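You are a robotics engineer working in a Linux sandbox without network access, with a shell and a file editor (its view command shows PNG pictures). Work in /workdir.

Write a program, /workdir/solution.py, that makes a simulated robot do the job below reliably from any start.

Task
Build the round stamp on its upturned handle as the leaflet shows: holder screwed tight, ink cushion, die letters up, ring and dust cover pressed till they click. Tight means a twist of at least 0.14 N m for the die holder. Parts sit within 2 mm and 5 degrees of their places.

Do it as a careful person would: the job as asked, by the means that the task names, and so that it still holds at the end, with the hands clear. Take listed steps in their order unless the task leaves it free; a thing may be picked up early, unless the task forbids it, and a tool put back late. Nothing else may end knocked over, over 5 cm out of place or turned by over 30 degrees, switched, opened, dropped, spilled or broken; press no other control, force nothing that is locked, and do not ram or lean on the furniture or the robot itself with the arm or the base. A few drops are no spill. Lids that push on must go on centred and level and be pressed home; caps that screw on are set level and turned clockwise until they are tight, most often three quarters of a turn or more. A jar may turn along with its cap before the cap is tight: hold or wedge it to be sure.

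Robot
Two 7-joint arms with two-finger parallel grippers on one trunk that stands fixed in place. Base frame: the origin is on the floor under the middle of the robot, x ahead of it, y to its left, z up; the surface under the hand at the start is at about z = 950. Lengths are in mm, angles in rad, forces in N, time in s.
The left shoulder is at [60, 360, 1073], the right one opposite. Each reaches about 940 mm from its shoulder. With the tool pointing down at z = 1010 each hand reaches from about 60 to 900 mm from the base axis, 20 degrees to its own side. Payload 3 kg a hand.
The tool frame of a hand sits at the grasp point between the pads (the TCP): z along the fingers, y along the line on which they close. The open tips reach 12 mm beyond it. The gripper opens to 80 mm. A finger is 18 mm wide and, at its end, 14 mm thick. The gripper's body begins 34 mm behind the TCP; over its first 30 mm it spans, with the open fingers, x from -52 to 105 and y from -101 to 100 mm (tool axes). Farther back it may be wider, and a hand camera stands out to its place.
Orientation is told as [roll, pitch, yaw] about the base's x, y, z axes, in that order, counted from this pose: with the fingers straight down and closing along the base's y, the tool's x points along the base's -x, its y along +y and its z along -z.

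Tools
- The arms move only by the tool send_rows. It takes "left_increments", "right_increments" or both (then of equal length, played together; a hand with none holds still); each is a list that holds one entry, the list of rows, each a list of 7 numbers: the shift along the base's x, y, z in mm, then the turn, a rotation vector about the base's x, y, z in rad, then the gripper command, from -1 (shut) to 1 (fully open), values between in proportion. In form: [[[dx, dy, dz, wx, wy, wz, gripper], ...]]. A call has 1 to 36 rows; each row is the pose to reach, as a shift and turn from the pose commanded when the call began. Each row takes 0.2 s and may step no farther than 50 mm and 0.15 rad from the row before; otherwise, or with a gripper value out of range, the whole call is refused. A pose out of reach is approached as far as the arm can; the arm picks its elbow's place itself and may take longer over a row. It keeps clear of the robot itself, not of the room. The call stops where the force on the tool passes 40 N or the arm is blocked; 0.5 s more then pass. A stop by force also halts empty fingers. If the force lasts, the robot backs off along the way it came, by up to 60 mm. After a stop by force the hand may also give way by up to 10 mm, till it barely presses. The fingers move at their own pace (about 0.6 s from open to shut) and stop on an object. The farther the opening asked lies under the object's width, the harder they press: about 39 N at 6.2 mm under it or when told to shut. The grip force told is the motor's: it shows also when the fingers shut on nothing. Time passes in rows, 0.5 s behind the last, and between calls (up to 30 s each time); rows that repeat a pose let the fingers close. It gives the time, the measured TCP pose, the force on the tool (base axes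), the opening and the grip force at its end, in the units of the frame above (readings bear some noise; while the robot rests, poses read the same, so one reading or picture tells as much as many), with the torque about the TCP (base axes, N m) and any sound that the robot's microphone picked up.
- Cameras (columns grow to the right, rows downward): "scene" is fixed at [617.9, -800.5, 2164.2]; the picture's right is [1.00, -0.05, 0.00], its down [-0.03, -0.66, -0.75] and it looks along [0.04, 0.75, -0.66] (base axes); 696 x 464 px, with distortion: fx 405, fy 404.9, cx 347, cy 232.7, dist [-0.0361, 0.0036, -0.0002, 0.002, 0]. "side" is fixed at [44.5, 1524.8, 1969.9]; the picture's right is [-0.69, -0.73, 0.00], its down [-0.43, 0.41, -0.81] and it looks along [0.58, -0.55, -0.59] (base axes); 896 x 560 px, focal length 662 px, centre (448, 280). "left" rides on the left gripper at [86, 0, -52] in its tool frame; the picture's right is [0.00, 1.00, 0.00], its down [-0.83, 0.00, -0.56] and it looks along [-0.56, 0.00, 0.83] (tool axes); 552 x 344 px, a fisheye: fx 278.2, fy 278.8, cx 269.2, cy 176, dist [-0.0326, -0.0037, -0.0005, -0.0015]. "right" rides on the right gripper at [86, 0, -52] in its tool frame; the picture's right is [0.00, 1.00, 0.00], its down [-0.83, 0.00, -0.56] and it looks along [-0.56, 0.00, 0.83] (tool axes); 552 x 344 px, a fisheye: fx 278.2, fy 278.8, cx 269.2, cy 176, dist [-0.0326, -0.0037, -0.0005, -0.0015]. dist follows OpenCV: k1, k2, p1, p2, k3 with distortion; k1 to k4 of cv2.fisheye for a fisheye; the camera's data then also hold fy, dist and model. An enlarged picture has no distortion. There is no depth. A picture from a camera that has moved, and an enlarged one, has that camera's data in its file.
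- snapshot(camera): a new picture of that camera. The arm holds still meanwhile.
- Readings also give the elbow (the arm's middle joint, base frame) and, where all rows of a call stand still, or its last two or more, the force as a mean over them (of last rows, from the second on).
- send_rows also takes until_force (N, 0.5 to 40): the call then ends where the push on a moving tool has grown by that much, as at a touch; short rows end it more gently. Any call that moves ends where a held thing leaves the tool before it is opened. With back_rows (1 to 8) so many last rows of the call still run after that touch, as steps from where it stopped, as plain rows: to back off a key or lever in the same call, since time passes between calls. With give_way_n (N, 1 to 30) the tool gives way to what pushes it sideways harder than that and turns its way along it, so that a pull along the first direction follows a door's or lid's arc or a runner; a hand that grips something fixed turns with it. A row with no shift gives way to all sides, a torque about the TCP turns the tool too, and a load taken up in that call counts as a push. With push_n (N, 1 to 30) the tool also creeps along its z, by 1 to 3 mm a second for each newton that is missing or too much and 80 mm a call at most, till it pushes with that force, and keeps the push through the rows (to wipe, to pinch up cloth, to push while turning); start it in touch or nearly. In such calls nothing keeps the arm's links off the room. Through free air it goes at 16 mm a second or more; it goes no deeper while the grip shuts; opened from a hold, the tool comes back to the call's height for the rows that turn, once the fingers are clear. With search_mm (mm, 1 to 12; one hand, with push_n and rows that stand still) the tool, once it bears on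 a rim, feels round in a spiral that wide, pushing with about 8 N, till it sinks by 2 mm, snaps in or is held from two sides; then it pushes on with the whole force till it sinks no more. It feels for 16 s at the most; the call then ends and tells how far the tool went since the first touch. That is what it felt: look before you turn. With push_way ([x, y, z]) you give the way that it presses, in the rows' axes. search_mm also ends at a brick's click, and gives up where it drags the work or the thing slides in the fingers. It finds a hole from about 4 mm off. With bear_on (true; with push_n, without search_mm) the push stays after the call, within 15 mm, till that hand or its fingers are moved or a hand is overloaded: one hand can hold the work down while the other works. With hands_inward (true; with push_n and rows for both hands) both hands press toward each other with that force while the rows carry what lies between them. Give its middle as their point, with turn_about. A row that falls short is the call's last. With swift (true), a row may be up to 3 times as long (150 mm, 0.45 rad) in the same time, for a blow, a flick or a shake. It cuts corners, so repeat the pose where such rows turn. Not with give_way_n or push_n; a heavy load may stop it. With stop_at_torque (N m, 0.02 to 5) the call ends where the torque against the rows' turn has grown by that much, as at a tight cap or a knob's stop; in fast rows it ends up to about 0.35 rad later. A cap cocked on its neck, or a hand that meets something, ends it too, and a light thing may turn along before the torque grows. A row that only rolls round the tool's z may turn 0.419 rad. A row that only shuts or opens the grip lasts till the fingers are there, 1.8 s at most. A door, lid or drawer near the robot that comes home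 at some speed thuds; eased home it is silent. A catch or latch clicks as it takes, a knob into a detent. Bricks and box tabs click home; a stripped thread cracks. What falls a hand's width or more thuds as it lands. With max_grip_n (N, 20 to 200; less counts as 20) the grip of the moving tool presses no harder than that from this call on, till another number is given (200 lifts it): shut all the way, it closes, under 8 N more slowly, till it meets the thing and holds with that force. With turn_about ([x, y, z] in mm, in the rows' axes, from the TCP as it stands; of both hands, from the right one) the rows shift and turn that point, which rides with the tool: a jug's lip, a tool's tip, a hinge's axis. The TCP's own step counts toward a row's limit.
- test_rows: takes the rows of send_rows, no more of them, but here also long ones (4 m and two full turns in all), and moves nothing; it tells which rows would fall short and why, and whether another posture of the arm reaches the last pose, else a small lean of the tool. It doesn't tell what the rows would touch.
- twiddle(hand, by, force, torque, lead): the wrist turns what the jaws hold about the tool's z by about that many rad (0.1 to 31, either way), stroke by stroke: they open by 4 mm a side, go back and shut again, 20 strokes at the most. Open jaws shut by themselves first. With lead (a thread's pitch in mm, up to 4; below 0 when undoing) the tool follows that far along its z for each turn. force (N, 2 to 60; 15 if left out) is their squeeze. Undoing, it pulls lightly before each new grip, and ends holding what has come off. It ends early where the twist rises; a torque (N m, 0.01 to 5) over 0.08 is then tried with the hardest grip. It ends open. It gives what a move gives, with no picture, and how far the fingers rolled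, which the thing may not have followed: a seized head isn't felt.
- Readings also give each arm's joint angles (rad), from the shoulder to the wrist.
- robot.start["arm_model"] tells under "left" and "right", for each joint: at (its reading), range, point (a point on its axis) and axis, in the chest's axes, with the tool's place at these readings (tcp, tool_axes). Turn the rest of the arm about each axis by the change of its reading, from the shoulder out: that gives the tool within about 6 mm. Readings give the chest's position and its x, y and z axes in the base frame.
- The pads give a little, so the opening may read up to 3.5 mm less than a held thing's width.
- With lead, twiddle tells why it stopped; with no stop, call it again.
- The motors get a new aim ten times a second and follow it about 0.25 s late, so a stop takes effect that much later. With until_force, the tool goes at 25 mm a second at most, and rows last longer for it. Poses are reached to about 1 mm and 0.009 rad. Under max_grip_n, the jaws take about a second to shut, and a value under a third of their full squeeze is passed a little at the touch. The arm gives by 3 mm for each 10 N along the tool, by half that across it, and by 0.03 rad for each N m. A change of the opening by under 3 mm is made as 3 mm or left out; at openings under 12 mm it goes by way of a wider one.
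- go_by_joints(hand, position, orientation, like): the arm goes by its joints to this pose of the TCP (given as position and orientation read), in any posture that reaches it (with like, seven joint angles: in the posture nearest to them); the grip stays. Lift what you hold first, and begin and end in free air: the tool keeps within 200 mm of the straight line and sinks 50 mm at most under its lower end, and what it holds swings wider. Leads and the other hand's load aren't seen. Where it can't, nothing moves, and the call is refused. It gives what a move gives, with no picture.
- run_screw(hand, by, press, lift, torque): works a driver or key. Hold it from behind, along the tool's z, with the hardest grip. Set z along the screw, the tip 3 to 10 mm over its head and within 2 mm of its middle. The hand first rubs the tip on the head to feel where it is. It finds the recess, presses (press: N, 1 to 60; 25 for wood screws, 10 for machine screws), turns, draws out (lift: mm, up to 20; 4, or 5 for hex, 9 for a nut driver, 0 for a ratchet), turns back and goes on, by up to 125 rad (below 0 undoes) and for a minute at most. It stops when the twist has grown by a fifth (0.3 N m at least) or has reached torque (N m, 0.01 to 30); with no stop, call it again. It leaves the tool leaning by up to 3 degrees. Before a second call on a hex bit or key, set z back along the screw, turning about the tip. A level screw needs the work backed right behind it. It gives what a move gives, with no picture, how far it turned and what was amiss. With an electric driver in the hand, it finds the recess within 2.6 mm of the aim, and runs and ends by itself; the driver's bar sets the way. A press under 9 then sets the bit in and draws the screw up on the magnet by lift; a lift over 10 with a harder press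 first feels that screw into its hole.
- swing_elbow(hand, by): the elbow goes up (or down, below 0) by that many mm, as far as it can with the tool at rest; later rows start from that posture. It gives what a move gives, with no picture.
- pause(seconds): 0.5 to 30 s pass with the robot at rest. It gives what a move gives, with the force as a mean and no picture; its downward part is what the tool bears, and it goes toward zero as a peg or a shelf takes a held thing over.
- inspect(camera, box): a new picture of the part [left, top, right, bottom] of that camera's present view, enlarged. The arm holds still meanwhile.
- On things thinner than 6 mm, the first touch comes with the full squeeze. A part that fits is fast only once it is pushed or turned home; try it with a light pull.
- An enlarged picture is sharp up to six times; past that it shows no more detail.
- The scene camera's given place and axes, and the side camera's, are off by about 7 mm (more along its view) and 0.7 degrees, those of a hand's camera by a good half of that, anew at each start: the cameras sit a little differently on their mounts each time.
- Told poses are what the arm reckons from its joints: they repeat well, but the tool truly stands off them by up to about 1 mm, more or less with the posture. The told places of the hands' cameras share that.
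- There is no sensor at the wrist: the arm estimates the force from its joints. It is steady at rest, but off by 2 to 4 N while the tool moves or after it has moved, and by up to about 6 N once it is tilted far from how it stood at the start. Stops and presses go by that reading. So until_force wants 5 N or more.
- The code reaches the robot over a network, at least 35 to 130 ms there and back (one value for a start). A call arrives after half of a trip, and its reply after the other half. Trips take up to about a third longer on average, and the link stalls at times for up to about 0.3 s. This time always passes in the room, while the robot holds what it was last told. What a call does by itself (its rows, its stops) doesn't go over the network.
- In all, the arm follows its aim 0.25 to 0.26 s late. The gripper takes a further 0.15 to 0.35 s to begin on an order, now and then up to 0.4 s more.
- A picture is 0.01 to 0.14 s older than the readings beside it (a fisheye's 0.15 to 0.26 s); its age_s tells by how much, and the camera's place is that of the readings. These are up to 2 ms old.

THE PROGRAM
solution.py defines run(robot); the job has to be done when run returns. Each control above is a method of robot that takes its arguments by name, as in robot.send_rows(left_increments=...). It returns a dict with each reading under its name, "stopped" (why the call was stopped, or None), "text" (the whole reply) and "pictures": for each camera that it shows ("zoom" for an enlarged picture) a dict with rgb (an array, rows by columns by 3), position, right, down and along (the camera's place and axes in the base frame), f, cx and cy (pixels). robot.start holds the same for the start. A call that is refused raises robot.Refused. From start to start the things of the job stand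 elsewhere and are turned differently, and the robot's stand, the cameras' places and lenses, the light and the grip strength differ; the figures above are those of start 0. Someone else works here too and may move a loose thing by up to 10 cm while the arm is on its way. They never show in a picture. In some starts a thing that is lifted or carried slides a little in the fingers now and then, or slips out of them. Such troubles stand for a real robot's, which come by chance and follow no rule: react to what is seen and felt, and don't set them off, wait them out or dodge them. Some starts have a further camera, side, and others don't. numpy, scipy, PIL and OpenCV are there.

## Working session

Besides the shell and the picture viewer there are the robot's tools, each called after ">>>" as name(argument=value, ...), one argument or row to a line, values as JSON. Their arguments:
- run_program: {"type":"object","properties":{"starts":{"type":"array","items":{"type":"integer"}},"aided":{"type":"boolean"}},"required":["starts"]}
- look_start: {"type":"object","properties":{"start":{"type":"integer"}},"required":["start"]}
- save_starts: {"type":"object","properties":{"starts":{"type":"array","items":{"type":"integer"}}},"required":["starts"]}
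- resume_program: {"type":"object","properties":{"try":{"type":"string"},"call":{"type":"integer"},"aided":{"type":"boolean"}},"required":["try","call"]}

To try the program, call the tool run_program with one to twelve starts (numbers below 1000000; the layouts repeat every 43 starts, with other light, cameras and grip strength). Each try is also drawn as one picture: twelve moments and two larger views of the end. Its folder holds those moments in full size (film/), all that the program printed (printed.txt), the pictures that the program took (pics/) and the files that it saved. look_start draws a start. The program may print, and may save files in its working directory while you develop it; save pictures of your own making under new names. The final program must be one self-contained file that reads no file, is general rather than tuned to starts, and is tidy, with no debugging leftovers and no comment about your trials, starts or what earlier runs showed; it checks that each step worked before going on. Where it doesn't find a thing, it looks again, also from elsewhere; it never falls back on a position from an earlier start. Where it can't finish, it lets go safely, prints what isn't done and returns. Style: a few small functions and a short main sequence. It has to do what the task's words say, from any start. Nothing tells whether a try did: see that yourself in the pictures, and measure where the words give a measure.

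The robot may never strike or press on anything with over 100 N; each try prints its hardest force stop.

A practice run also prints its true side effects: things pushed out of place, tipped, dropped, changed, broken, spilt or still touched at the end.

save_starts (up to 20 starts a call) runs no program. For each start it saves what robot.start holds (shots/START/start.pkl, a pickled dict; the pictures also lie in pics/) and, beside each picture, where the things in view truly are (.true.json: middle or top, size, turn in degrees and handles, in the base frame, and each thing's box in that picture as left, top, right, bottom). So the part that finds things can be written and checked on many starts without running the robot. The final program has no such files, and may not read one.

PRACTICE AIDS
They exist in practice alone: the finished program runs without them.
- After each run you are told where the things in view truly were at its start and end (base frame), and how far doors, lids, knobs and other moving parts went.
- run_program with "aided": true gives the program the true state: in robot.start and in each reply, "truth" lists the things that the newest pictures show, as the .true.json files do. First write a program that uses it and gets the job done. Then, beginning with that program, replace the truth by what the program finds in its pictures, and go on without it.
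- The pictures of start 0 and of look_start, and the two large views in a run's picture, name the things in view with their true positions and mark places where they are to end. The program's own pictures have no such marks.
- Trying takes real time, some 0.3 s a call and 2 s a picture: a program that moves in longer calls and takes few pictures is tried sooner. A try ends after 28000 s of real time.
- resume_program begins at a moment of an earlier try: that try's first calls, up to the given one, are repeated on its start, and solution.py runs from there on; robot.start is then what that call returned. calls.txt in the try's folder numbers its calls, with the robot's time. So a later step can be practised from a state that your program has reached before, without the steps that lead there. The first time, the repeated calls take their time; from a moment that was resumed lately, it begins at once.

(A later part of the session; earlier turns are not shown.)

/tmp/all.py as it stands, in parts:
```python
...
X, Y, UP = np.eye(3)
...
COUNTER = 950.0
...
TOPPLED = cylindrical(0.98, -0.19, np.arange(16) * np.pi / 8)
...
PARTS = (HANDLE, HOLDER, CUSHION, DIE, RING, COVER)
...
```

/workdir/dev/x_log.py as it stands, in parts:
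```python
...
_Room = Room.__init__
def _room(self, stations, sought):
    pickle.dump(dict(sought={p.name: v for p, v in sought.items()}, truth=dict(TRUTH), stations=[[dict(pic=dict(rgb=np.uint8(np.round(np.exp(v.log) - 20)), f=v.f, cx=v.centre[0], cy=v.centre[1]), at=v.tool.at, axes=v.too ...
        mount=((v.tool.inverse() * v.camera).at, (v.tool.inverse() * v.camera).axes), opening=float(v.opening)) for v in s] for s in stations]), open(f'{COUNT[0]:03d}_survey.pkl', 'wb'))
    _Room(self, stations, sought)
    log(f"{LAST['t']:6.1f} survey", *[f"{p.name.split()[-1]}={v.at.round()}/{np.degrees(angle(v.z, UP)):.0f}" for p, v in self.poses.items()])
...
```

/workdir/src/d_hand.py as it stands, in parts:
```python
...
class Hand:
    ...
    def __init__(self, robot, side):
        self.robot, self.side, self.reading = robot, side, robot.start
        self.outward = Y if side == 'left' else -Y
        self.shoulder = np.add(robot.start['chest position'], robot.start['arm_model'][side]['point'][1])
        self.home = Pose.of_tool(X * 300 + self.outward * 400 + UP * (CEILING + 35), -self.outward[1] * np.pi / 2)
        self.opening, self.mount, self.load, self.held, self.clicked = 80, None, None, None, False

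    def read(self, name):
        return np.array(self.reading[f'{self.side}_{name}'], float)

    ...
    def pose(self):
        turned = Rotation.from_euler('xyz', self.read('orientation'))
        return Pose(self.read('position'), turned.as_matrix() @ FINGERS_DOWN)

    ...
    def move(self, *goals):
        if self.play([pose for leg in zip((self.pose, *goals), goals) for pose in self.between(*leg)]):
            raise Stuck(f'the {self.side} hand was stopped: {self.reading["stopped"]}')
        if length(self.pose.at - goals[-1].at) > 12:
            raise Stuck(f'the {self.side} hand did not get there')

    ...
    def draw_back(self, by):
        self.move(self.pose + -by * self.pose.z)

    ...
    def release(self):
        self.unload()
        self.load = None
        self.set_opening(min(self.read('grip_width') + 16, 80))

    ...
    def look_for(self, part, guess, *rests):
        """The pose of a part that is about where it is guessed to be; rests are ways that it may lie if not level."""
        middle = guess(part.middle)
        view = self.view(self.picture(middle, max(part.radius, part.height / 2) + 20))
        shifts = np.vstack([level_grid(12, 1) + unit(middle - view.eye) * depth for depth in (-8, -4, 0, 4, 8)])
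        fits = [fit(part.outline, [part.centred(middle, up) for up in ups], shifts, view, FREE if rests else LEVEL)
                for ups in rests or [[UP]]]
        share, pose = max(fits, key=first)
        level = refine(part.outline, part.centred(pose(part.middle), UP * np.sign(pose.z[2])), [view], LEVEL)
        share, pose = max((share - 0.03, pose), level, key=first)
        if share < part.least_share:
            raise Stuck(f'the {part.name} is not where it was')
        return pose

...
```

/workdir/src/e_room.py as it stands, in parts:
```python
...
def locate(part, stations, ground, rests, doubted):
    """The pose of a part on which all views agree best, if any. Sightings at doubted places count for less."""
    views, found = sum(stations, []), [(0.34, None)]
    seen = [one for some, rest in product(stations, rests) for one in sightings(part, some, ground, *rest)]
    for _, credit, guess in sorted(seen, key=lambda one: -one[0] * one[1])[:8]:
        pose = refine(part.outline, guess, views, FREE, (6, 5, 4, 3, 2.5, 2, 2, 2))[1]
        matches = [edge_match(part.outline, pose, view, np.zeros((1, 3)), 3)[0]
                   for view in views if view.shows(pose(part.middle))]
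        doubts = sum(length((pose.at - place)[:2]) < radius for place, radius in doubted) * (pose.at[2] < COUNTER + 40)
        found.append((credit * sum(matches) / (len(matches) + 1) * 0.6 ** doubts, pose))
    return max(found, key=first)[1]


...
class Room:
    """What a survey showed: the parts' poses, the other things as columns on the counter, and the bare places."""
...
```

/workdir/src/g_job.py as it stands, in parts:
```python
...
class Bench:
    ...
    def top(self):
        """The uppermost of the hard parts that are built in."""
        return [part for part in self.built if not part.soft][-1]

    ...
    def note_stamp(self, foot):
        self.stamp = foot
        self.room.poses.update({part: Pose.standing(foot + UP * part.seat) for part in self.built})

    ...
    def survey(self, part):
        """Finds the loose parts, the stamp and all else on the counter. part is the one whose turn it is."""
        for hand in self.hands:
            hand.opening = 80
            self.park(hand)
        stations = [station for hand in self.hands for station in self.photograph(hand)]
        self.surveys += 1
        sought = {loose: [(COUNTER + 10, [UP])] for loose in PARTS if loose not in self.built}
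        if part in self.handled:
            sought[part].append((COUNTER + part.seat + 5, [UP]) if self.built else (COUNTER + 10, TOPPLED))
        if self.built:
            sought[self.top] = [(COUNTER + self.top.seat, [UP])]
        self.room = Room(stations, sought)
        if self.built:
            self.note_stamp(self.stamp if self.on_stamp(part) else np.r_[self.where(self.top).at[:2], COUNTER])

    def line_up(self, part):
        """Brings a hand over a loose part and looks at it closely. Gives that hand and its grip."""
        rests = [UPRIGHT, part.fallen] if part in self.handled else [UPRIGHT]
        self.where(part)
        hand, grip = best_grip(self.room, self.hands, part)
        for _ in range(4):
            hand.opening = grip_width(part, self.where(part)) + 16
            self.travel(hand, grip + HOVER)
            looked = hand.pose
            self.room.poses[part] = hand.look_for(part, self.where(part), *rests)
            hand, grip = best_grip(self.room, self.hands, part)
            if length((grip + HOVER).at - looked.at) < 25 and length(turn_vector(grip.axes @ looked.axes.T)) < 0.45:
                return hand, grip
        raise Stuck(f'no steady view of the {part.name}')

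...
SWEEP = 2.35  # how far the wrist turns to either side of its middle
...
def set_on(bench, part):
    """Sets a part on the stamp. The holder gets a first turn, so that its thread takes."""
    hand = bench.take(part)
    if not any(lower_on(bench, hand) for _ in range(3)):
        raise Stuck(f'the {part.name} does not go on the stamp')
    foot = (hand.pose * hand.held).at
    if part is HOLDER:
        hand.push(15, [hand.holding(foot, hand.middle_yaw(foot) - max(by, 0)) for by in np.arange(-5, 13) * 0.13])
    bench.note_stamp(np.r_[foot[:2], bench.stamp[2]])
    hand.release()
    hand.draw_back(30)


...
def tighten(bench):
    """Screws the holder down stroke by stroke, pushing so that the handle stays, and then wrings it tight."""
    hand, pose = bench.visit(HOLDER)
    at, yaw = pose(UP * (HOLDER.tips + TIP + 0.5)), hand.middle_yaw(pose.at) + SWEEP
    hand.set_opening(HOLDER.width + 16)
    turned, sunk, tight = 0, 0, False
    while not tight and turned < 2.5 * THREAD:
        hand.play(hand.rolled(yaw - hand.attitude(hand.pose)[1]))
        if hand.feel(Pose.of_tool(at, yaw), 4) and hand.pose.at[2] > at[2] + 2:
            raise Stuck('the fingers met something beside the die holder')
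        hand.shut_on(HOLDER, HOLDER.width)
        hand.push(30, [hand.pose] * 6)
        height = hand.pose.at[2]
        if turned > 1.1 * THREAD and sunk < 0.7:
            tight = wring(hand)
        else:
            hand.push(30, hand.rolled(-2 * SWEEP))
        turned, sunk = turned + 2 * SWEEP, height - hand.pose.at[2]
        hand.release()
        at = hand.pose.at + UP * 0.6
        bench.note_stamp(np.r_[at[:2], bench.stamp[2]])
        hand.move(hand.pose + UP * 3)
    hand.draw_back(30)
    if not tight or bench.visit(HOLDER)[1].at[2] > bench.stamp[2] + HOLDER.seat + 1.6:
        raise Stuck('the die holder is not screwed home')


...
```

```bash
cd /workdir; python3 - <<'E'
s=open('src/e_room.py').read()
s=s.replace("[(0.34, None)]","[(0.36, None)]")
open('src/e_room.py','w').write(s)
s=open('src/d_hand.py').read()
s=s.replace("self.opening, self.mount, self.load, self.held, self.clicked = 80, None, None, None, False","self.opening, self.mount, self.load, self.held, self.clicked, self.misses = 80, None, None, None, False, []")
s=s.replace("""        if share < part.least_share:
            raise""","""        if share < part.least_share:
            self.misses.append((part, guess.at))
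            raise""")
open('src/d_hand.py','w').write(s)
s=open('src/g_job.py').read()
a=s.index("        sought = {loose:"); b=s.index("    def line_up")
s=s[:a]+'''        sought = {self.top: [(COUNTER + self.top.seat, [UP])]} if self.built else {}
        sought |= {loose: [(COUNTER + 10, [UP])] for loose in PARTS if loose not in self.built}
        if part in self.handled:
            sought[part].append((COUNTER + part.seat + 5, [UP]) if self.built else (COUNTER + 10, TOPPLED))
        self.room = Room(stations, sought, [miss for hand in self.hands for miss in hand.misses])
        if self.built:
            seen = [pose.at for its, pose in self.room.poses.items()
                    if its in (self.top, part) and pose.at[2] > COUNTER + its.seat - 15]
            self.note_stamp(np.r_[seen[0][:2], COUNTER] if seen else self.stamp)

'''+s[b:]
a=s.index("        turned, sunk = turned + 2"); b=s.index("    hand.draw_back(30)\n    if not tight")
s=s[:a]+'''        turned, sunk, height = turned + 2 * SWEEP, height - hand.pose.at[2], hand.pose.at[2]
        hand.release()
        at = np.r_[hand.pose.at[:2], height + 1.5]
        bench.note_stamp(np.r_[at[:2], bench.stamp[2]])
        hand.move(hand.pose + UP * 4)
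'''+s[b:]
open('src/g_job.py','w').write(s)
s=open('dev/x_log.py').read()
s=s.replace("def _room(self, stations, sought):","def _room(self, stations, sought, misses):").replace("_Room(self, stations, sought)","_Room(self, stations, sought, misses)")
open('dev/x_log.py','w').write(s)
E
python3 dev/build.py dev/x_log.py
```

```text
1131 lines
```

>>> run_program(
  starts=[4,6],
  aided=true,
)

```text
start 4: the program ran to its end; ended at 443 s after 259 calls; force stops 0; side effects: none; picture: runs/031_start4/film.png
truly, at the start (base frame, mm): stamp handle middle [600.0, 113.0, 982.0], turned -116.0 degrees; ink cushion middle [579.0, -120.0, 973.0], turned -85.0 degrees; rubber die middle [586.0, -199.0, 974.0], turned -85.0 degrees; die holder middle [545.0, -3.0, 971.0], turned -127.0 degrees; retaining ring middle [705.0, -71.0, 965.0], turned 18.0 degrees; dust cover middle [663.0, -212.0, 968.0], turned 27.0 degrees; invoice book middle [478.0, 200.0, 954.0], turned -90.0 degrees; ink pad middle [470.0, -230.0, 957.0], turned -90.0 degrees; stamp parts board middle [619.0, -116.0, 960.0], turned -85.0 degrees; copia fiel stamp middle [458.0, -100.0, 980.0], turned -90.0 degrees; round stamp leaflet middle [680.0, 374.0, 1083.0], turned -92.0 degrees; pagado stamp middle [458.0, 0.0, 980.0], turned -90.0 degrees; tape dispenser roll middle [790.0, -324.0, 1022.0], turned to 0.0 degrees (shut 0.0, open 360.0); tape dispenser middle [745.0, -321.0, 989.0], turned -94.0 degrees; order book middle [478.0, 400.0, 954.0], turned -90.0 degrees; pink counter display middle [904.0, -311.0, 1092.0], turned -90.0 degrees
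truly, at the end (base frame, mm): stamp handle middle [321.0, -54.0, 982.0], turned -134.0 degrees; ink cushion middle [322.0, -53.0, 1021.0], turned -86.0 degrees; rubber die middle [321.0, -54.0, 1028.0], turned -132.0 degrees; die holder middle [321.0, -54.0, 1016.0], turned -115.0 degrees; retaining ring middle [321.0, -54.0, 1024.0], turned 107.0 degrees; dust cover middle [321.0, -54.0, 1029.0], turned -26.0 degrees; order book middle [478.0, 400.0, 954.0], turned -90.0 degrees; ink pad middle [470.0, -230.0, 957.0], turned -90.0 degrees; invoice book middle [478.0, 200.0, 954.0], turned -90.0 degrees; bank card middle [475.0, 600.0, 951.0], turned -98.0 degrees
truly, parts that move: tape dispenser roll turns from 0 (shut) to 360 (open) degrees: 0 at the start, 0 to 0 on the way, 0 at the end

start 6: the program ran to its end; ended at 442 s after 253 calls; force stops 0; side effects: none; picture: runs/031_start6/film.png
truly, at the start (base frame, mm): stamp handle middle [660.0, 110.0, 982.0], turned -75.0 degrees; ink cushion middle [635.0, -88.0, 973.0], turned -96.0 degrees; rubber die middle [626.0, -168.0, 974.0], turned -96.0 degrees; die holder middle [675.0, 15.0, 971.0], turned 6.0 degrees; retaining ring middle [757.0, -49.0, 966.0], turned -82.0 degrees; dust cover middle [743.0, -211.0, 965.0], turned 23.0 degrees; copia fiel stamp middle [508.0, -100.0, 980.0], turned -90.0 degrees; ink pad middle [520.0, -230.0, 957.0], turned -90.0 degrees; round stamp leaflet middle [770.0, 383.0, 1083.0], turned -92.0 degrees; pagado stamp middle [508.0, 0.0, 980.0], turned -90.0 degrees; invoice book middle [528.0, 200.0, 954.0], turned -90.0 degrees; red jar lid middle [965.0, 184.0, 1124.0], turned -90.0 degrees; stamp parts board middle [674.0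, -92.0, 960.0], turned -96.0 degrees; order book middle [528.0, 400.0, 954.0], turned -90.0 degrees; highlighter middle [937.0, 174.0, 1051.0], turned 19.0 degrees; highlighter middle [945.0, 206.0, 1038.0], turned -48.0 degrees
truly, at the end (base frame, mm): stamp handle middle [357.0, -57.0, 982.0], turned -103.0 degrees; ink cushion middle [357.0, -57.0, 1021.0], turned -77.0 degrees; rubber die middle [357.0, -57.0, 1028.0], turned -96.0 degrees; die holder middle [357.0, -57.0, 1016.0], turned 23.0 degrees; retaining ring middle [357.0, -57.0, 1024.0], turned -110.0 degrees; dust cover middle [357.0, -57.0, 1029.0], turned 176.0 degrees; order book middle [528.0, 400.0, 954.0], turned -90.0 degrees; ink pad middle [520.0, -230.0, 957.0], turned -90.0 degrees; invoice book middle [528.0, 200.0, 954.0], turned -90.0 degrees; bank card middle [525.0, 600.0, 951.0], turned -98.0 degrees
truly, parts that move: tape dispenser roll turns from 0 (shut) to 360 (open) degrees: 0 at the start, 0 to 0 on the way, 0 at the end
```

```bash
cd /workdir; cat runs/031_start4/log.txt | cut -c1-200 | sed -n '16,200p'
```

```text
 119.3 l   send 17 until=6 p [ 318.7  -51.7 1034.8] yaw=-1.83 F [-1.   0.3  0.4] Tz 0.17 w 42.8 STOP row 16  
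 120.7 l   send 4 until=7 p [ 318.6  -51.6 1034.8] yaw=-1.83 F [-0.4 -0.4  5.9] Tz 0.18 w 42.8  
 120.7 l lower True (59, array([ 0.36, -0.39, 58.75]))
 120.7 l before handle [319.0, -52.0, 982.0] -131.0 holder [319.0, -52.0, 1021.0] -112.0 rel 19.0
 124.9 l   send 18 push_=15 p [ 319.3  -52.7 1034.2] yaw=-3.39 F [-2.3  2.  13.5] Tz -0.04 w 42.8  
 128.6 l   back from [ 318.7  -51.8 1032.4]
 133.3 l #26 look die holder share [0.85] at=[ 318.87  -52.86 1008.75] d=[ 0.15 -0.74  4.15] tilt=0.0 err=[-0.13 -0.86 -0.  ] ttilt=0
 140.8 l   send 15 until=6 p [ 318.9  -53.  1035.4] yaw=0.52 F [ 0.1  0.1 -1. ] Tz 0.16 w 58.8  
 142.7 l grip die holder [ 318.9  -53.1 1035.4] lean [-0. -0.] yaw=0.52 w 42.9 F [ 0.1  0.1 -0.9] 
 144.5 l   send 6 push_=30 p [ 319.5  -53.9 1033.5] yaw=0.52 F [-5.1  6.5 30.2] Tz 0.16 w 42.8  
 148.3 l   send 12 push_=30 p [ 320.6  -55.8 1032.2] yaw=-4.18 F [ 0.2 -0.3 30. ] Tz 0.06 w 42.9  
 148.3 l stroke handle [321.0, -55.0, 982.0] -137.0 holder [321.0, -55.0, 1020.0] -114.0 rel 23.0
 158.9 l   send 3 until=6 p [ 319.2  -52.8 1033.7] yaw=0.52 F [ 1.   0.6 -2.4] Tz 0.07 w 58.9  
 160.9 l grip die holder [ 319.3  -53.3 1033.7] lean [0. 0.] yaw=0.52 w 42.8 F [ 0.4  0.5 -1.2] 
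 162.6 l   send 6 push_=30 p [ 319.8  -53.9 1033.2] yaw=0.52 F [-3.8  6.8 30.3] Tz 0.01 w 42.8  
 166.4 l   send 12 push_=30 p [ 320.2  -54.4 1031.7] yaw=-4.18 F [-6.1  7.3 30.8] Tz 0.13 w 42.8  
 166.4 l stroke handle [321.0, -54.0, 982.0] -139.0 holder [321.0, -54.0, 1019.0] -24.0 rel 115.0
 177.1 l   send 3 until=6 p [ 320.   -52.9 1033.4] yaw=0.52 F [-0.9 -0.4 -0.6] Tz 0.1 w 58.6  
 179.1 l grip die holder [ 320.   -52.8 1033.4] lean [ 0. -0.] yaw=0.52 w 42.8 F [-0.7 -0.4 -0.7] 
 180.8 l   send 6 push_=30 p [ 320.6  -53.3 1031.9] yaw=0.52 F [-3.7  5.  31.1] Tz 0.14 w 42.8  
 184.6 l   send 12 push_=30 p [ 321.2  -54.3 1030.8] yaw=-4.18 F [-4.4  5.3 29.8] Tz 0.09 w 42.8  
 184.6 l stroke handle [322.0, -54.0, 982.0] -141.0 holder [321.0, -54.0, 1018.0] 65.0 rel 206.0
 195.2 l   send 3 until=6 p [ 319.7  -52.7 1032. ] yaw=0.52 F [-0.8 -0.1 -1.8] Tz 0.01 w 58.6  
 197.2 l grip die holder [ 319.7  -52.7 1032.1] lean [-0.  0.] yaw=0.52 w 42.8 F [-0.8  0.  -1.6] 
 198.9 l   send 6 push_=30 p [ 320.1  -53.6 1031.4] yaw=0.52 F [-6.   6.4 29.4] Tz 0.01 w 42.8  
 202.7 l   send 12 push_=30 p [ 321.9  -54.6 1029.7] yaw=-4.18 F [ 0.9  2.2 30. ] Tz 0.07 w 42.8  
 202.7 l stroke handle [322.0, -54.0, 982.0] -144.0 holder [322.0, -54.0, 1017.0] 155.0 rel 299.0
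 212.8 l   send 3 until=6 p [ 320.1  -52.8 1031. ] yaw=0.52 F [-2.3 -2.1 -2. ] Tz 0.08 w 58.6  
 214.8 l grip die holder [ 320.1  -52.8 1031.1] lean [0. 0.] yaw=0.52 w 42.8 F [-2.2 -2.  -1.9] 
 216.6 l   send 6 push_=30 p [ 320.5  -53.7 1030.5] yaw=0.52 F [-6.7  4.7 29.8] Tz 0.07 w 42.8  
 220.4 l   send 12 push_=30 p [ 322.2  -54.9 1029. ] yaw=-4.18 F [-3.5  3.1 32.2] Tz 0.14 w 42.8  
 220.4 l stroke handle [322.0, -54.0, 982.0] -147.0 holder [322.0, -54.0, 1016.0] -114.0 rel 33.0
 230.0 l   send 3 until=6 p [ 320.3  -53.1 1030.5] yaw=0.52 F [-1.9  0.5  0.1] Tz -0.02 w 58.6  
 232.0 l grip die holder [ 320.3  -53.  1030.6] lean [-0. -0.] yaw=0.52 w 42.8 F [-1.8  0.3  0.1] 
 233.7 l   send 6 push_=30 p [ 320.6  -53.6 1028.8] yaw=0.52 F [-4.1  5.1 27.8] Tz 0.07 w 42.8  
 237.5 l   send 12 push_=30 p [ 321.5  -55.7 1028.5] yaw=-4.18 F [-3.8  0.5 30. ] Tz 0.19 w 42.9  
 237.5 l stroke handle [321.0, -55.0, 982.0] -53.0 holder [321.0, -55.0, 1016.0] -26.0 rel 27.0
 247.4 l   send 3 until=6 p [ 320.4  -53.6 1030. ] yaw=0.51 F [-0.4 -1.2 -1.4] Tz -0.01 w 58.8  
 249.3 l grip die holder [ 320.5  -53.8 1030. ] lean [-0.  0.] yaw=0.51 w 42.8 F [-0.1 -1.2 -1.8] 
 251.1 l   send 6 push_=30 p [ 321.1  -54.6 1029.8] yaw=0.51 F [-3.5  4.9 29.6] Tz 0.02 w 42.8  
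 252.5 l   send 4 p [ 321.8  -57.1 1029. ] yaw=0.13 F [-2.1 -0.6 32.3] Tz 0.23 w 42.8  
 253.8 l   send 4 p [ 322.3  -57.3 1028.9] yaw=-0.25 F [ 0.1  0.2 34.6] Tz 0.19 w 42.8  
 255.2 l   send 4 p [ 322.6  -57.9 1028.8] yaw=-0.64 F [-1.9 -3.6 35.1] Tz 0.27 w 42.8  
 256.6 l   send 4 p [ 322.8  -59.4 1028.9] yaw=-1.03 F [-0.7 -3.5 36. ] Tz 0.21 w 42.8  
 256.6 l wring True handle [323.0, -60.0, 982.0] -134.0 holder [323.0, -60.0, 1016.0] -114.0 rel 20.0
 262.2 l   back from [ 320.4  -53.8 1030.6]
 265.9 l #34 look die holder share [0.85] at=[ 321.75  -54.78 1004.11] d=[ 0.55  0.42 -0.48] tilt=0.0 err=[-0.25 -0.78  0.36] ttilt=0
 265.9 == die holder True stamp [321.75 -54.78 950.6 ]
 269.2 l #35 look ink cushion share [0.96] at=[ 579.01 -120.55  969.86] d=[-1.74 -2.06  2.43] tilt=0.0 err=[ 0.01 -0.55  0.36] ttilt=0
 274.3 l   send 14 until=6 p [ 578.9 -120.8  985.2] yaw=-1.83 F [-1.5 -1.1 -0.7] Tz 0.03 w 53.7  
 277.5 l grip ink cushion [ 579.  -120.8  985.2] lean [-0.  0.] yaw=-1.83 w 36.3 F [-0.8 -1.  -2.3] 
 281.4 l #36 hold ink cushion share [0.89] off=[0.25 0.2  0.03] z=[-0.01 -0.   -1.  ] w=36.3 err=[-0.79 -0.85 -0.33] ttilt=0 
 281.4 l #37 look die holder share [0.86] at=[ 322.33  -54.86 1004.31] d=[ 0.57 -0.08 -0.28] tilt=0.0 err=[ 0.33 -0.86  0.56] ttilt=0
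 286.5 l   send 16 until=6 p [ 322.1  -54.9 1041.4] yaw=-1.82 F [-0.2 -1.8  2.3] Tz 0.04 w 36.3 STOP row 14  
 287.8 l   send 4 until=7 p [ 322.3  -55.3 1041.3] yaw=-1.83 F [ 0.4 -1.1  0.1] Tz 0.02 w 36.3 STOP row 4 ( 
 287.8 l lower True (76, array([ 0.21, -0.31, 75.66]))
 289.8 l   back from [ 322.2  -55.3 1041.3]
 292.3 l #38 look die holder share [0.85] at=[ 322.46  -55.02 1004.06] d=[-0.08  0.15 -0.25] tilt=0.0 err=[-0.54 -0.02  0.31] ttilt=0
 298.1 l   send 19 until=6 p [ 322.5  -55.4 1036.6] yaw=-1.83 F [-1.7  1.7 -0.8] Tz 0.06 w 0.0 STOP row 17  
 299.5 l   send 5 until=7 p [ 322.6  -55.5 1036.6] yaw=-1.83 F [-1.3  1.3 -0.3] Tz 0.11 w 0.0 STOP row 4 ( 
 299.5 l   back from [ 322.6  -55.5 1036.6]
 300.6 == ink cushion True stamp [322.46 -55.02 950.31]
 304.0 l #39 look rubber die share [0.91] at=[ 586.26 -200.    971.25] d=[-1.23 -1.6   2.06] tilt=0.0 err=[ 0.26 -1.    1.55] ttilt=0
 308.9 l   send 13 until=6 p [ 585.8 -199.7  985.5] yaw=-1.05 F [-0.2 -1.1  1.4] Tz 0.14 w 54.4  
 314.9 l grip rubber die [ 586.4 -200.3  986.5] lean [-0. -0.] yaw=-1.05 w 31.0 F [-1.9 -0.7  1. ] 
 319.0 l #40 hold rubber die share [0.86] off=[0.73 0.16 1.17] z=[-0. -0. -1.] w=31.0 err=[-0.41  0.04  0.73] ttilt=1 
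 319.0 l #41 look die holder share [0.87] at=[ 322.68  -55.06 1004.44] d=[ 0.22 -0.04  0.13] tilt=0.0 err=[-0.32 -0.06  0.69] ttilt=0
 326.6 l   send 15 until=6 p [ 322.3  -55.5 1041.3] yaw=-1.83 F [-0.9 -1.3  3.6] Tz 0.12 w 31.0  
 326.6 l lower True (76.5, array([ 0.03,  0.21, 74.89]))
 328.6 l   back from [ 322.2  -55.5 1040.2]
 331.1 l #42 look die holder share [0.87] at=[ 321.16  -54.77 1004.29] d=[-1.56  0.09 -0.15] tilt=0.0 err=[-0.84 -0.77  0.54] ttilt=0
 337.0 l   send 18 until=6 p [ 321.7  -55.3 1045.2] yaw=-1.83 F [-1.2  0.2 -0.6] Tz 0.02 w 0.0 STOP row 17  
 338.6 l   send 5 until=7 p [ 321.5  -55.2 1044.9] yaw=-1.83 F [-1.   0.1  4.1] Tz 0.01 w 0.0  
 338.6 l   back from [ 321.5  -55.2 1044.9]
 339.7 == rubber die True stamp [321.16 -54.77 950.44]
 344.3 l #43 look retaining ring share [0.84] at=[703.06 -71.96 958.95] d=[-1.58 -1.84  1.44] tilt=18.2 err=[ 0.37 -0.82  0.98] ttilt=18
 349.3 l   send 13 until=6 p [705.7 -70.2 980. ] yaw=-3.39 F [ 0.2 -0.8 -1.1] Tz 0.11 w 64.6  
 354.9 l grip retaining ring [705.7 -71.1 979.9] lean [-0.09  0.03] yaw=-3.39 w 47.5 F [ 1.5  0.7 -0.2] 
 360.9 l #44 hold retaining ring share [0.9] off=[-2.48  0.19  3.16] z=[ 0.29 -0.   -0.96] w=47.5 err=[-0.67  0.08  0.39] ttilt=1 
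 360.9 l #45 look die holder share [0.84] at=[ 321.22  -54.33 1004.5 ] d=[0.06 0.44 0.06] tilt=0.0 err=[ 0.22 -0.33  0.75] ttilt=0
 365.0 l   inexact [ 0.45  0.59 -0.15]
 367.9 l   send 12 until=6 p [ 320.   -58.2 1051.4] yaw=-1.83 F [-1.1 -0.5 -0.1] Tz 0.15 w 47.5  
 370.6 l   send 12 until=6 p [ 320.3  -58.1 1039.1] yaw=-1.83 F [-1.7 -0.7  0.1] Tz 0.11 w 47.5 STOP row 11  
 372.0 l   send 4 until=7 p [ 320.4  -58.2 1039.1] yaw=-1.83 F [-1.3 -0.6 -0.4] Tz 0.14 w 47.5 STOP row 4 ( 
 372.0 l lower True (67.5, array([ 0.37, -0.05, 67.06]))
 373.8 l   back from [ 320.4  -58.2 1039.1]
 376.7 l #46 look retaining ring share [0.86] at=[ 321.26  -53.99 1017.29] d=[-0.33  0.39  0.59] tilt=0.0 err=[-0.74  0.01 -0.31] ttilt=0
 381.8 l   send 19 until=6 p [ 321.2  -54.6 1044.7] yaw=-1.83 F [-1.2 -2.6  1.1] Tz 0.09 w 37.6 STOP row 16  
 383.1 l   send 5 until=7 p [ 321.   -54.2 1044.7] yaw=-1.83 F [-0.8 -1.7  0.3] Tz 0.08 w 37.6 STOP row 4 ( 
 385.6 l   send 10 push_=30 p [ 321.6  -55.  1043.3] yaw=-1.83 F [-3.5  3.9 29.6] Tz -0.04 w 37.6  ['heard: snap']
 387.6 l   back from [ 321.5  -54.9 1043.6]
 388.7 == retaining ring True stamp [321.26 -53.99 950.5 ]
 396.4 r #47 look dust cover share [0.75] at=[ 663.32 -213.2   958.55] d=[-0.42 -1.73  0.82] tilt=0.0 err=[ 0.32 -0.2  -0.55] ttilt=0
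 401.6 r   send 14 until=6 p [ 663.1 -212.8  978.8] yaw=2.62 F [ 0.6 -0.4  2.1] Tz 0.04 w 70.0  
 407.0 r grip dust cover [ 662.8 -212.9  978.9] lean [-0.  0.] yaw=2.62 w 52.6 F [ 0.5 -0.8  1.1] 
 411.8 r #48 hold dust cover share [0.7] off=[0.1  0.07 0.1 ] z=[ 0.  0. -1.] w=52.6 err=[0.54 0.82 0.2 ] ttilt=0 
 411.8 r #49 look retaining ring share [0.86] at=[ 321.84  -54.01 1016.43] d=[ 0.58 -0.02 -0.27] tilt=0.0 err=[-0.16 -0.01 -0.17] ttilt=0
 420.5 r   send 21 until=6 p [ 321.7  -53.9 1041.4] yaw=1.68 F [ 0.7 -2.2  2.4] Tz -0.12 w 52.6 STOP row 21  
 421.9 r   send 4 until=7 p [ 321.8  -53.6 1041.3] yaw=1.68 F [ 0.4 -2.5  5.8] Tz -0.12 w 52.6  
 421.9 r lower True (71.5, array([-0.14,  0.28, 70.67]))
 424.6 r   back from [ 322.   -53.2 1040.4]
 427.1 r #50 look dust cover share [0.73] at=[ 322.17  -53.61 1021.11] d=[0.46 0.13 0.88] tilt=0.0 err=[0.17 0.39 0.01] ttilt=0
 432.5 r   send 19 until=6 p [ 322.8  -53.2 1051.1] yaw=1.68 F [ 1.2 -0.7  2.5] Tz -0.13 w 37.6 STOP row 17  
 433.8 r   send 5 until=7 p [ 322.7  -53.2 1051.1] yaw=1.68 F [ 0.7 -1.   3.4] Tz -0.22 w 37.6 STOP row 4 ( 
 436.4 r   send 10 push_=30 p [ 323.2  -52.7 1049.7] yaw=1.68 F [-1.5 -5.7 30.7] Tz -0.14 w 37.6  ['heard: snap']
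 438.3 r   back from [ 322.9  -53.  1050.2]
 439.5 == dust cover True stamp [322.17 -53.61 950.23]
```

```bash
cd /workdir; cat runs/031_start6/log.txt | cut -c1-200 | grep -v "until=" | sed -n '14,200p'
```

```text
 126.8 l   send 18 push_=15 p [ 351.2  -52.7 1034.7] yaw=-3.34 F [-0.6  0.7 13. ] Tz 0.26 w 42.8  
 130.1 l   back from [ 351.2  -52.6 1034.8]
 134.8 l #26 look die holder share [0.85] at=[ 350.94  -52.88 1008.49] d=[ 1.13 -0.14  4.42] tilt=0.0 err=[-0.06 -0.88 -0.26] ttilt=0
 144.2 l grip die holder [ 350.6  -53.  1035.7] lean [ 0.   -0.01] yaw=0.57 w 42.7 F [ 3.5  1.2 -2.1] 
 146.0 l   send 6 push_=30 p [ 351.1  -53.9 1033.7] yaw=0.57 F [-1.8  7.2 30.3] Tz 0.16 w 42.7  
 149.8 l   send 12 push_=30 p [ 353.3  -55.6 1032.3] yaw=-4.13 F [ 7.1 -1.9 27.2] Tz 0.17 w 42.7  
 149.8 l stroke handle [353.0, -55.0, 982.0] -93.0 holder [353.0, -55.0, 1020.0] 44.0 rel 137.0
 162.7 l grip die holder [ 351.   -52.7 1033.4] lean [-0.01  0.  ] yaw=0.57 w 42.7 F [ 3.2  1.3 -0.7] 
 164.4 l   send 6 push_=30 p [ 351.6  -54.  1033.3] yaw=0.57 F [ 0.3  6.8 30.6] Tz 0.18 w 42.7  
 168.2 l   send 12 push_=30 p [ 353.8  -56.6 1031.5] yaw=-4.12 F [ 6.7 -3.2 28. ] Tz 0.03 w 42.7  
 168.2 l stroke handle [353.0, -56.0, 982.0] -96.0 holder [353.0, -56.0, 1019.0] 134.0 rel 230.0
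 180.2 l grip die holder [ 351.9  -54.4 1032.8] lean [-0.  0.] yaw=0.57 w 42.7 F [ 2.1  0.3 -1.4] 
 181.9 l   send 6 push_=30 p [ 352.6  -55.2 1032.1] yaw=0.57 F [-4.3  6.6 30.6] Tz -0.12 w 42.7  
 185.7 l   send 12 push_=30 p [ 353.3  -55.9 1030.5] yaw=-4.12 F [ 0.5  1.8 30.6] Tz 0.13 w 42.7  
 185.7 l stroke handle [353.0, -56.0, 982.0] -98.0 holder [353.0, -56.0, 1018.0] -135.0 rel 323.0
 197.7 l grip die holder [ 353.1  -54.4 1032.1] lean [-0.   -0.01] yaw=0.57 w 42.7 F [ 3.1  0.7 -2.2] 
 199.4 l   send 6 push_=30 p [ 353.7  -55.6 1031.5] yaw=0.58 F [-1.   7.9 31. ] Tz -0.06 w 42.7  
 203.2 l   send 12 push_=30 p [ 354.3  -56.5 1029.5] yaw=-4.12 F [ 3.3  2.1 27.2] Tz -0.1 w 42.7  
 203.2 l stroke handle [354.0, -57.0, 982.0] -101.0 holder [354.0, -57.0, 1017.0] -45.0 rel 56.0
 215.2 l grip die holder [ 354.1  -55.  1030.8] lean [-0.  0.] yaw=0.57 w 42.7 F [ 3.   0.8 -2.8] 
 216.9 l   send 6 push_=30 p [ 354.6  -55.8 1030.7] yaw=0.57 F [-0.6  8.4 29.9] Tz -0.03 w 42.7  
 220.7 l   send 12 push_=30 p [ 354.8  -56.4 1028.9] yaw=-4.12 F [ 1.4  6.2 29.2] Tz 0.25 w 42.7  
 220.7 l stroke handle [355.0, -57.0, 982.0] -103.0 holder [355.0, -57.0, 1016.0] 46.0 rel 149.0
 232.5 l grip die holder [ 354.8  -55.9 1030.7] lean [-0.  0.] yaw=0.58 w 42.7 F [ 2.1 -1.1 -1.5] 
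 234.2 l   send 6 push_=30 p [ 355.4  -56.8 1029.3] yaw=0.58 F [-1.4  4.9 29.4] Tz 0.14 w 42.7  
 238.0 l   send 12 push_=30 p [ 356.2  -59.8 1028.7] yaw=-4.12 F [ 3.1  1.7 30. ] Tz 0.13 w 42.7  
 238.0 l stroke handle [356.0, -60.0, 982.0] 3.0 holder [356.0, -60.0, 1016.0] 136.0 rel 133.0
 250.0 l grip die holder [ 355.4  -57.1 1030. ] lean [-0.01 -0.  ] yaw=0.58 w 42.7 F [ 5.2 -0.6 -2.2] 
 251.7 l   send 6 push_=30 p [ 355.9  -57.9 1029.4] yaw=0.58 F [ 2.3  4.6 30.9] Tz 0.18 w 42.7  
 253.1 l   send 4 p [ 357.   -59.6 1029.5] yaw=0.19 F [ 0.4  0.3 32.5] Tz 0.5 w 42.7  
 254.4 l   send 4 p [ 357.1  -59.9 1029. ] yaw=-0.20 F [ 2.3 -0.7 33.2] Tz 0.33 w 42.7  
 255.8 l   send 4 p [ 357.7  -61.1 1028.8] yaw=-0.59 F [ 2.5 -1.6 36.4] Tz 0.3 w 42.7  
 257.2 l   send 4 p [ 357.5  -61.7 1028.8] yaw=-0.98 F [ 3.3 -6.2 35.1] Tz 0.26 w 42.7  
 258.6 l   send 4 p [ 355.5  -63.5 1028.9] yaw=-1.37 F [ 0.2 -6.4 34.7] Tz 0.2 w 42.7  
 258.6 l wring True handle [356.0, -64.0, 982.0] -103.0 holder [355.0, -64.0, 1016.0] 24.0 rel 127.0
 264.4 l   back from [ 355.4  -56.6 1031. ]
 267.6 l #34 look die holder share [0.84] at=[ 355.81  -57.39 1003.71] d=[ 0.11  0.41 -0.36] tilt=0.0 err=[ 0.81 -0.39 -0.04] ttilt=0
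 267.6 == die holder True stamp [355.81 -57.39 950.07]
 271.1 l #35 look ink cushion share [0.96] at=[635.01 -88.48 969.78] d=[-1.56 -1.84  2.1 ] tilt=0.0 err=[ 0.01 -0.48  0.28] ttilt=0
 279.3 l grip ink cushion [635.  -88.7 985.2] lean [ 0. -0.] yaw=-2.10 w 36.2 F [ 3.1 -1.2 -0.8] 
 283.4 l #36 hold ink cushion share [0.9] off=[ 1.5  -0.07 -0.84] z=[-0.03  0.   -1.  ] w=36.2 err=[0.82 0.78 1.03] ttilt=0 
 283.4 l #37 look die holder share [0.83] at=[ 355.8   -57.45 1004.25] d=[-0.01 -0.06  0.18] tilt=0.0 err=[ 0.8  -0.45  0.5 ] ttilt=0
 290.9 l lower True (76, array([ 0.04,  0.05, 76.66]))
 292.7 l   back from [ 355.7  -58.4 1041.4]
 295.2 l #38 look die holder share [0.85] at=[ 355.77  -58.39 1003.81] d=[-0.07 -0.99 -0.43] tilt=0.0 err=[-0.23 -0.39  0.06] ttilt=0
 302.4 l   back from [ 355.8  -58.2 1036.5]
 303.5 == ink cushion True stamp [355.77 -58.39 950.25]
 311.4 r #39 look rubber die share [0.89] at=[ 626.3  -168.13  971.03] d=[-1.67 -1.76  1.77] tilt=0.0 err=[ 0.3  -0.13  1.33] ttilt=0
 322.3 r grip rubber die [ 626.3 -167.8  986.4] lean [-0.  0.] yaw=1.57 w 34.7 F [-0.4 -0.3  0.2] 
 326.7 r #40 hold rubber die share [0.91] off=[ 0.54  0.11 -0.27] z=[ 0.01  0.   -1.  ] w=34.7 err=[-0.16 -1.1   1.47] ttilt=0 
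 326.7 r #41 look die holder share [0.86] at=[ 355.48  -58.39 1004.82] d=[-0.3   0.    0.57] tilt=0.0 err=[-0.52 -0.39  1.07] ttilt=0
 333.1 r lower True (76.5, array([ 0.2 ,  0.19, 76.36]))
 334.9 r   back from [ 355.7  -57.5 1041.7]
 337.4 r #42 look die holder share [0.88] at=[ 355.65  -58.36 1004.81] d=[-0.03 -0.16 -0.  ] tilt=0.0 err=[-0.35 -0.36  1.06] ttilt=0
 344.4 r   back from [ 355.9  -58.  1045.2]
 345.5 == rubber die True stamp [355.65 -58.36 950.82]
 349.9 r #43 look retaining ring share [0.91] at=[757.23 -49.21 961.35] d=[-1.59 -1.73  2.54] tilt=0.0 err=[ 0.23 -0.21  2.75] ttilt=0
 358.1 r grip retaining ring [757.2 -49.2 980.2] lean [ 0.01 -0.  ] yaw=2.10 w 47.9 F [ 1.1  1.  -0.2] 
 362.8 r #44 hold retaining ring share [0.9] off=[-0.    0.09  0.9 ] z=[ 0. -0. -1.] w=47.9 err=[ 0.5  -0.08  1.1 ] ttilt=0 
 362.8 r #45 look die holder share [0.88] at=[ 355.74  -58.03 1005.11] d=[0.09 0.32 0.3 ] tilt=0.0 err=[-0.26 -0.03  1.36] ttilt=0
 366.9 r   inexact [ 0.58  1.1  -0.41]
 373.9 r lower True (67.5, array([ 0.37,  0.57, 66.89]))
 375.8 r   back from [ 356.2  -57.5 1037.5]
 378.5 r #46 look retaining ring share [0.87] at=[ 355.96  -58.03 1018.14] d=[-0.15 -0.57  0.83] tilt=0.0 err=[-0.04 -0.03  0.54] ttilt=0
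 387.4 r   send 10 push_=30 p [ 356.6  -57.3 1043.8] yaw=1.62 F [-4.1 -3.4 29.4] Tz 0.1 w 38.0  ['heard: snap']
 389.3 r   back from [ 356.7  -57.3 1044. ]
 390.5 == retaining ring True stamp [355.96 -58.03 951.11]
 397.0 r #47 look dust cover share [0.76] at=[ 741.96 -210.23  957.96] d=[-1.13 -1.94  3.  ] tilt=13.4 err=[ 0.42 -0.69  1.61] ttilt=13
 405.2 r grip dust cover [ 745.4 -213.7  977.5] lean [0.16 0.16] yaw=-1.05 w 52.7 F [0.6 0.3 0.4] 
 413.5 r #48 hold dust cover share [0.7] off=[0.34 0.11 0.16] z=[-0.  0. -1.] w=52.7 err=[ 0.32 -0.36  0.14] ttilt=0 
 413.5 r #49 look retaining ring share [0.86] at=[ 356.36  -57.28 1016.76] d=[ 0.39  0.76 -0.55] tilt=0.0 err=[-0.64 -0.28  0.16] ttilt=0
 421.2 r lower True (71.5, array([ 0.59,  0.39, 71.18]))
 423.1 r   back from [ 357.   -56.5 1042.2]
 425.6 r #50 look dust cover share [0.73] at=[ 356.97  -57.07 1021.86] d=[ 0.02 -0.19  1.3 ] tilt=0.0 err=[-0.03 -0.07  0.76] ttilt=0
 435.1 r   send 10 push_=30 p [ 357.9  -56.5 1050.3] yaw=1.62 F [-4.4 -6.3 28.9] Tz 0.12 w 37.8  ['heard: snap']
 437.0 r   back from [ 358.   -56.4 1050.7]
 438.1 == dust cover True stamp [356.97 -57.07 950.56]
```

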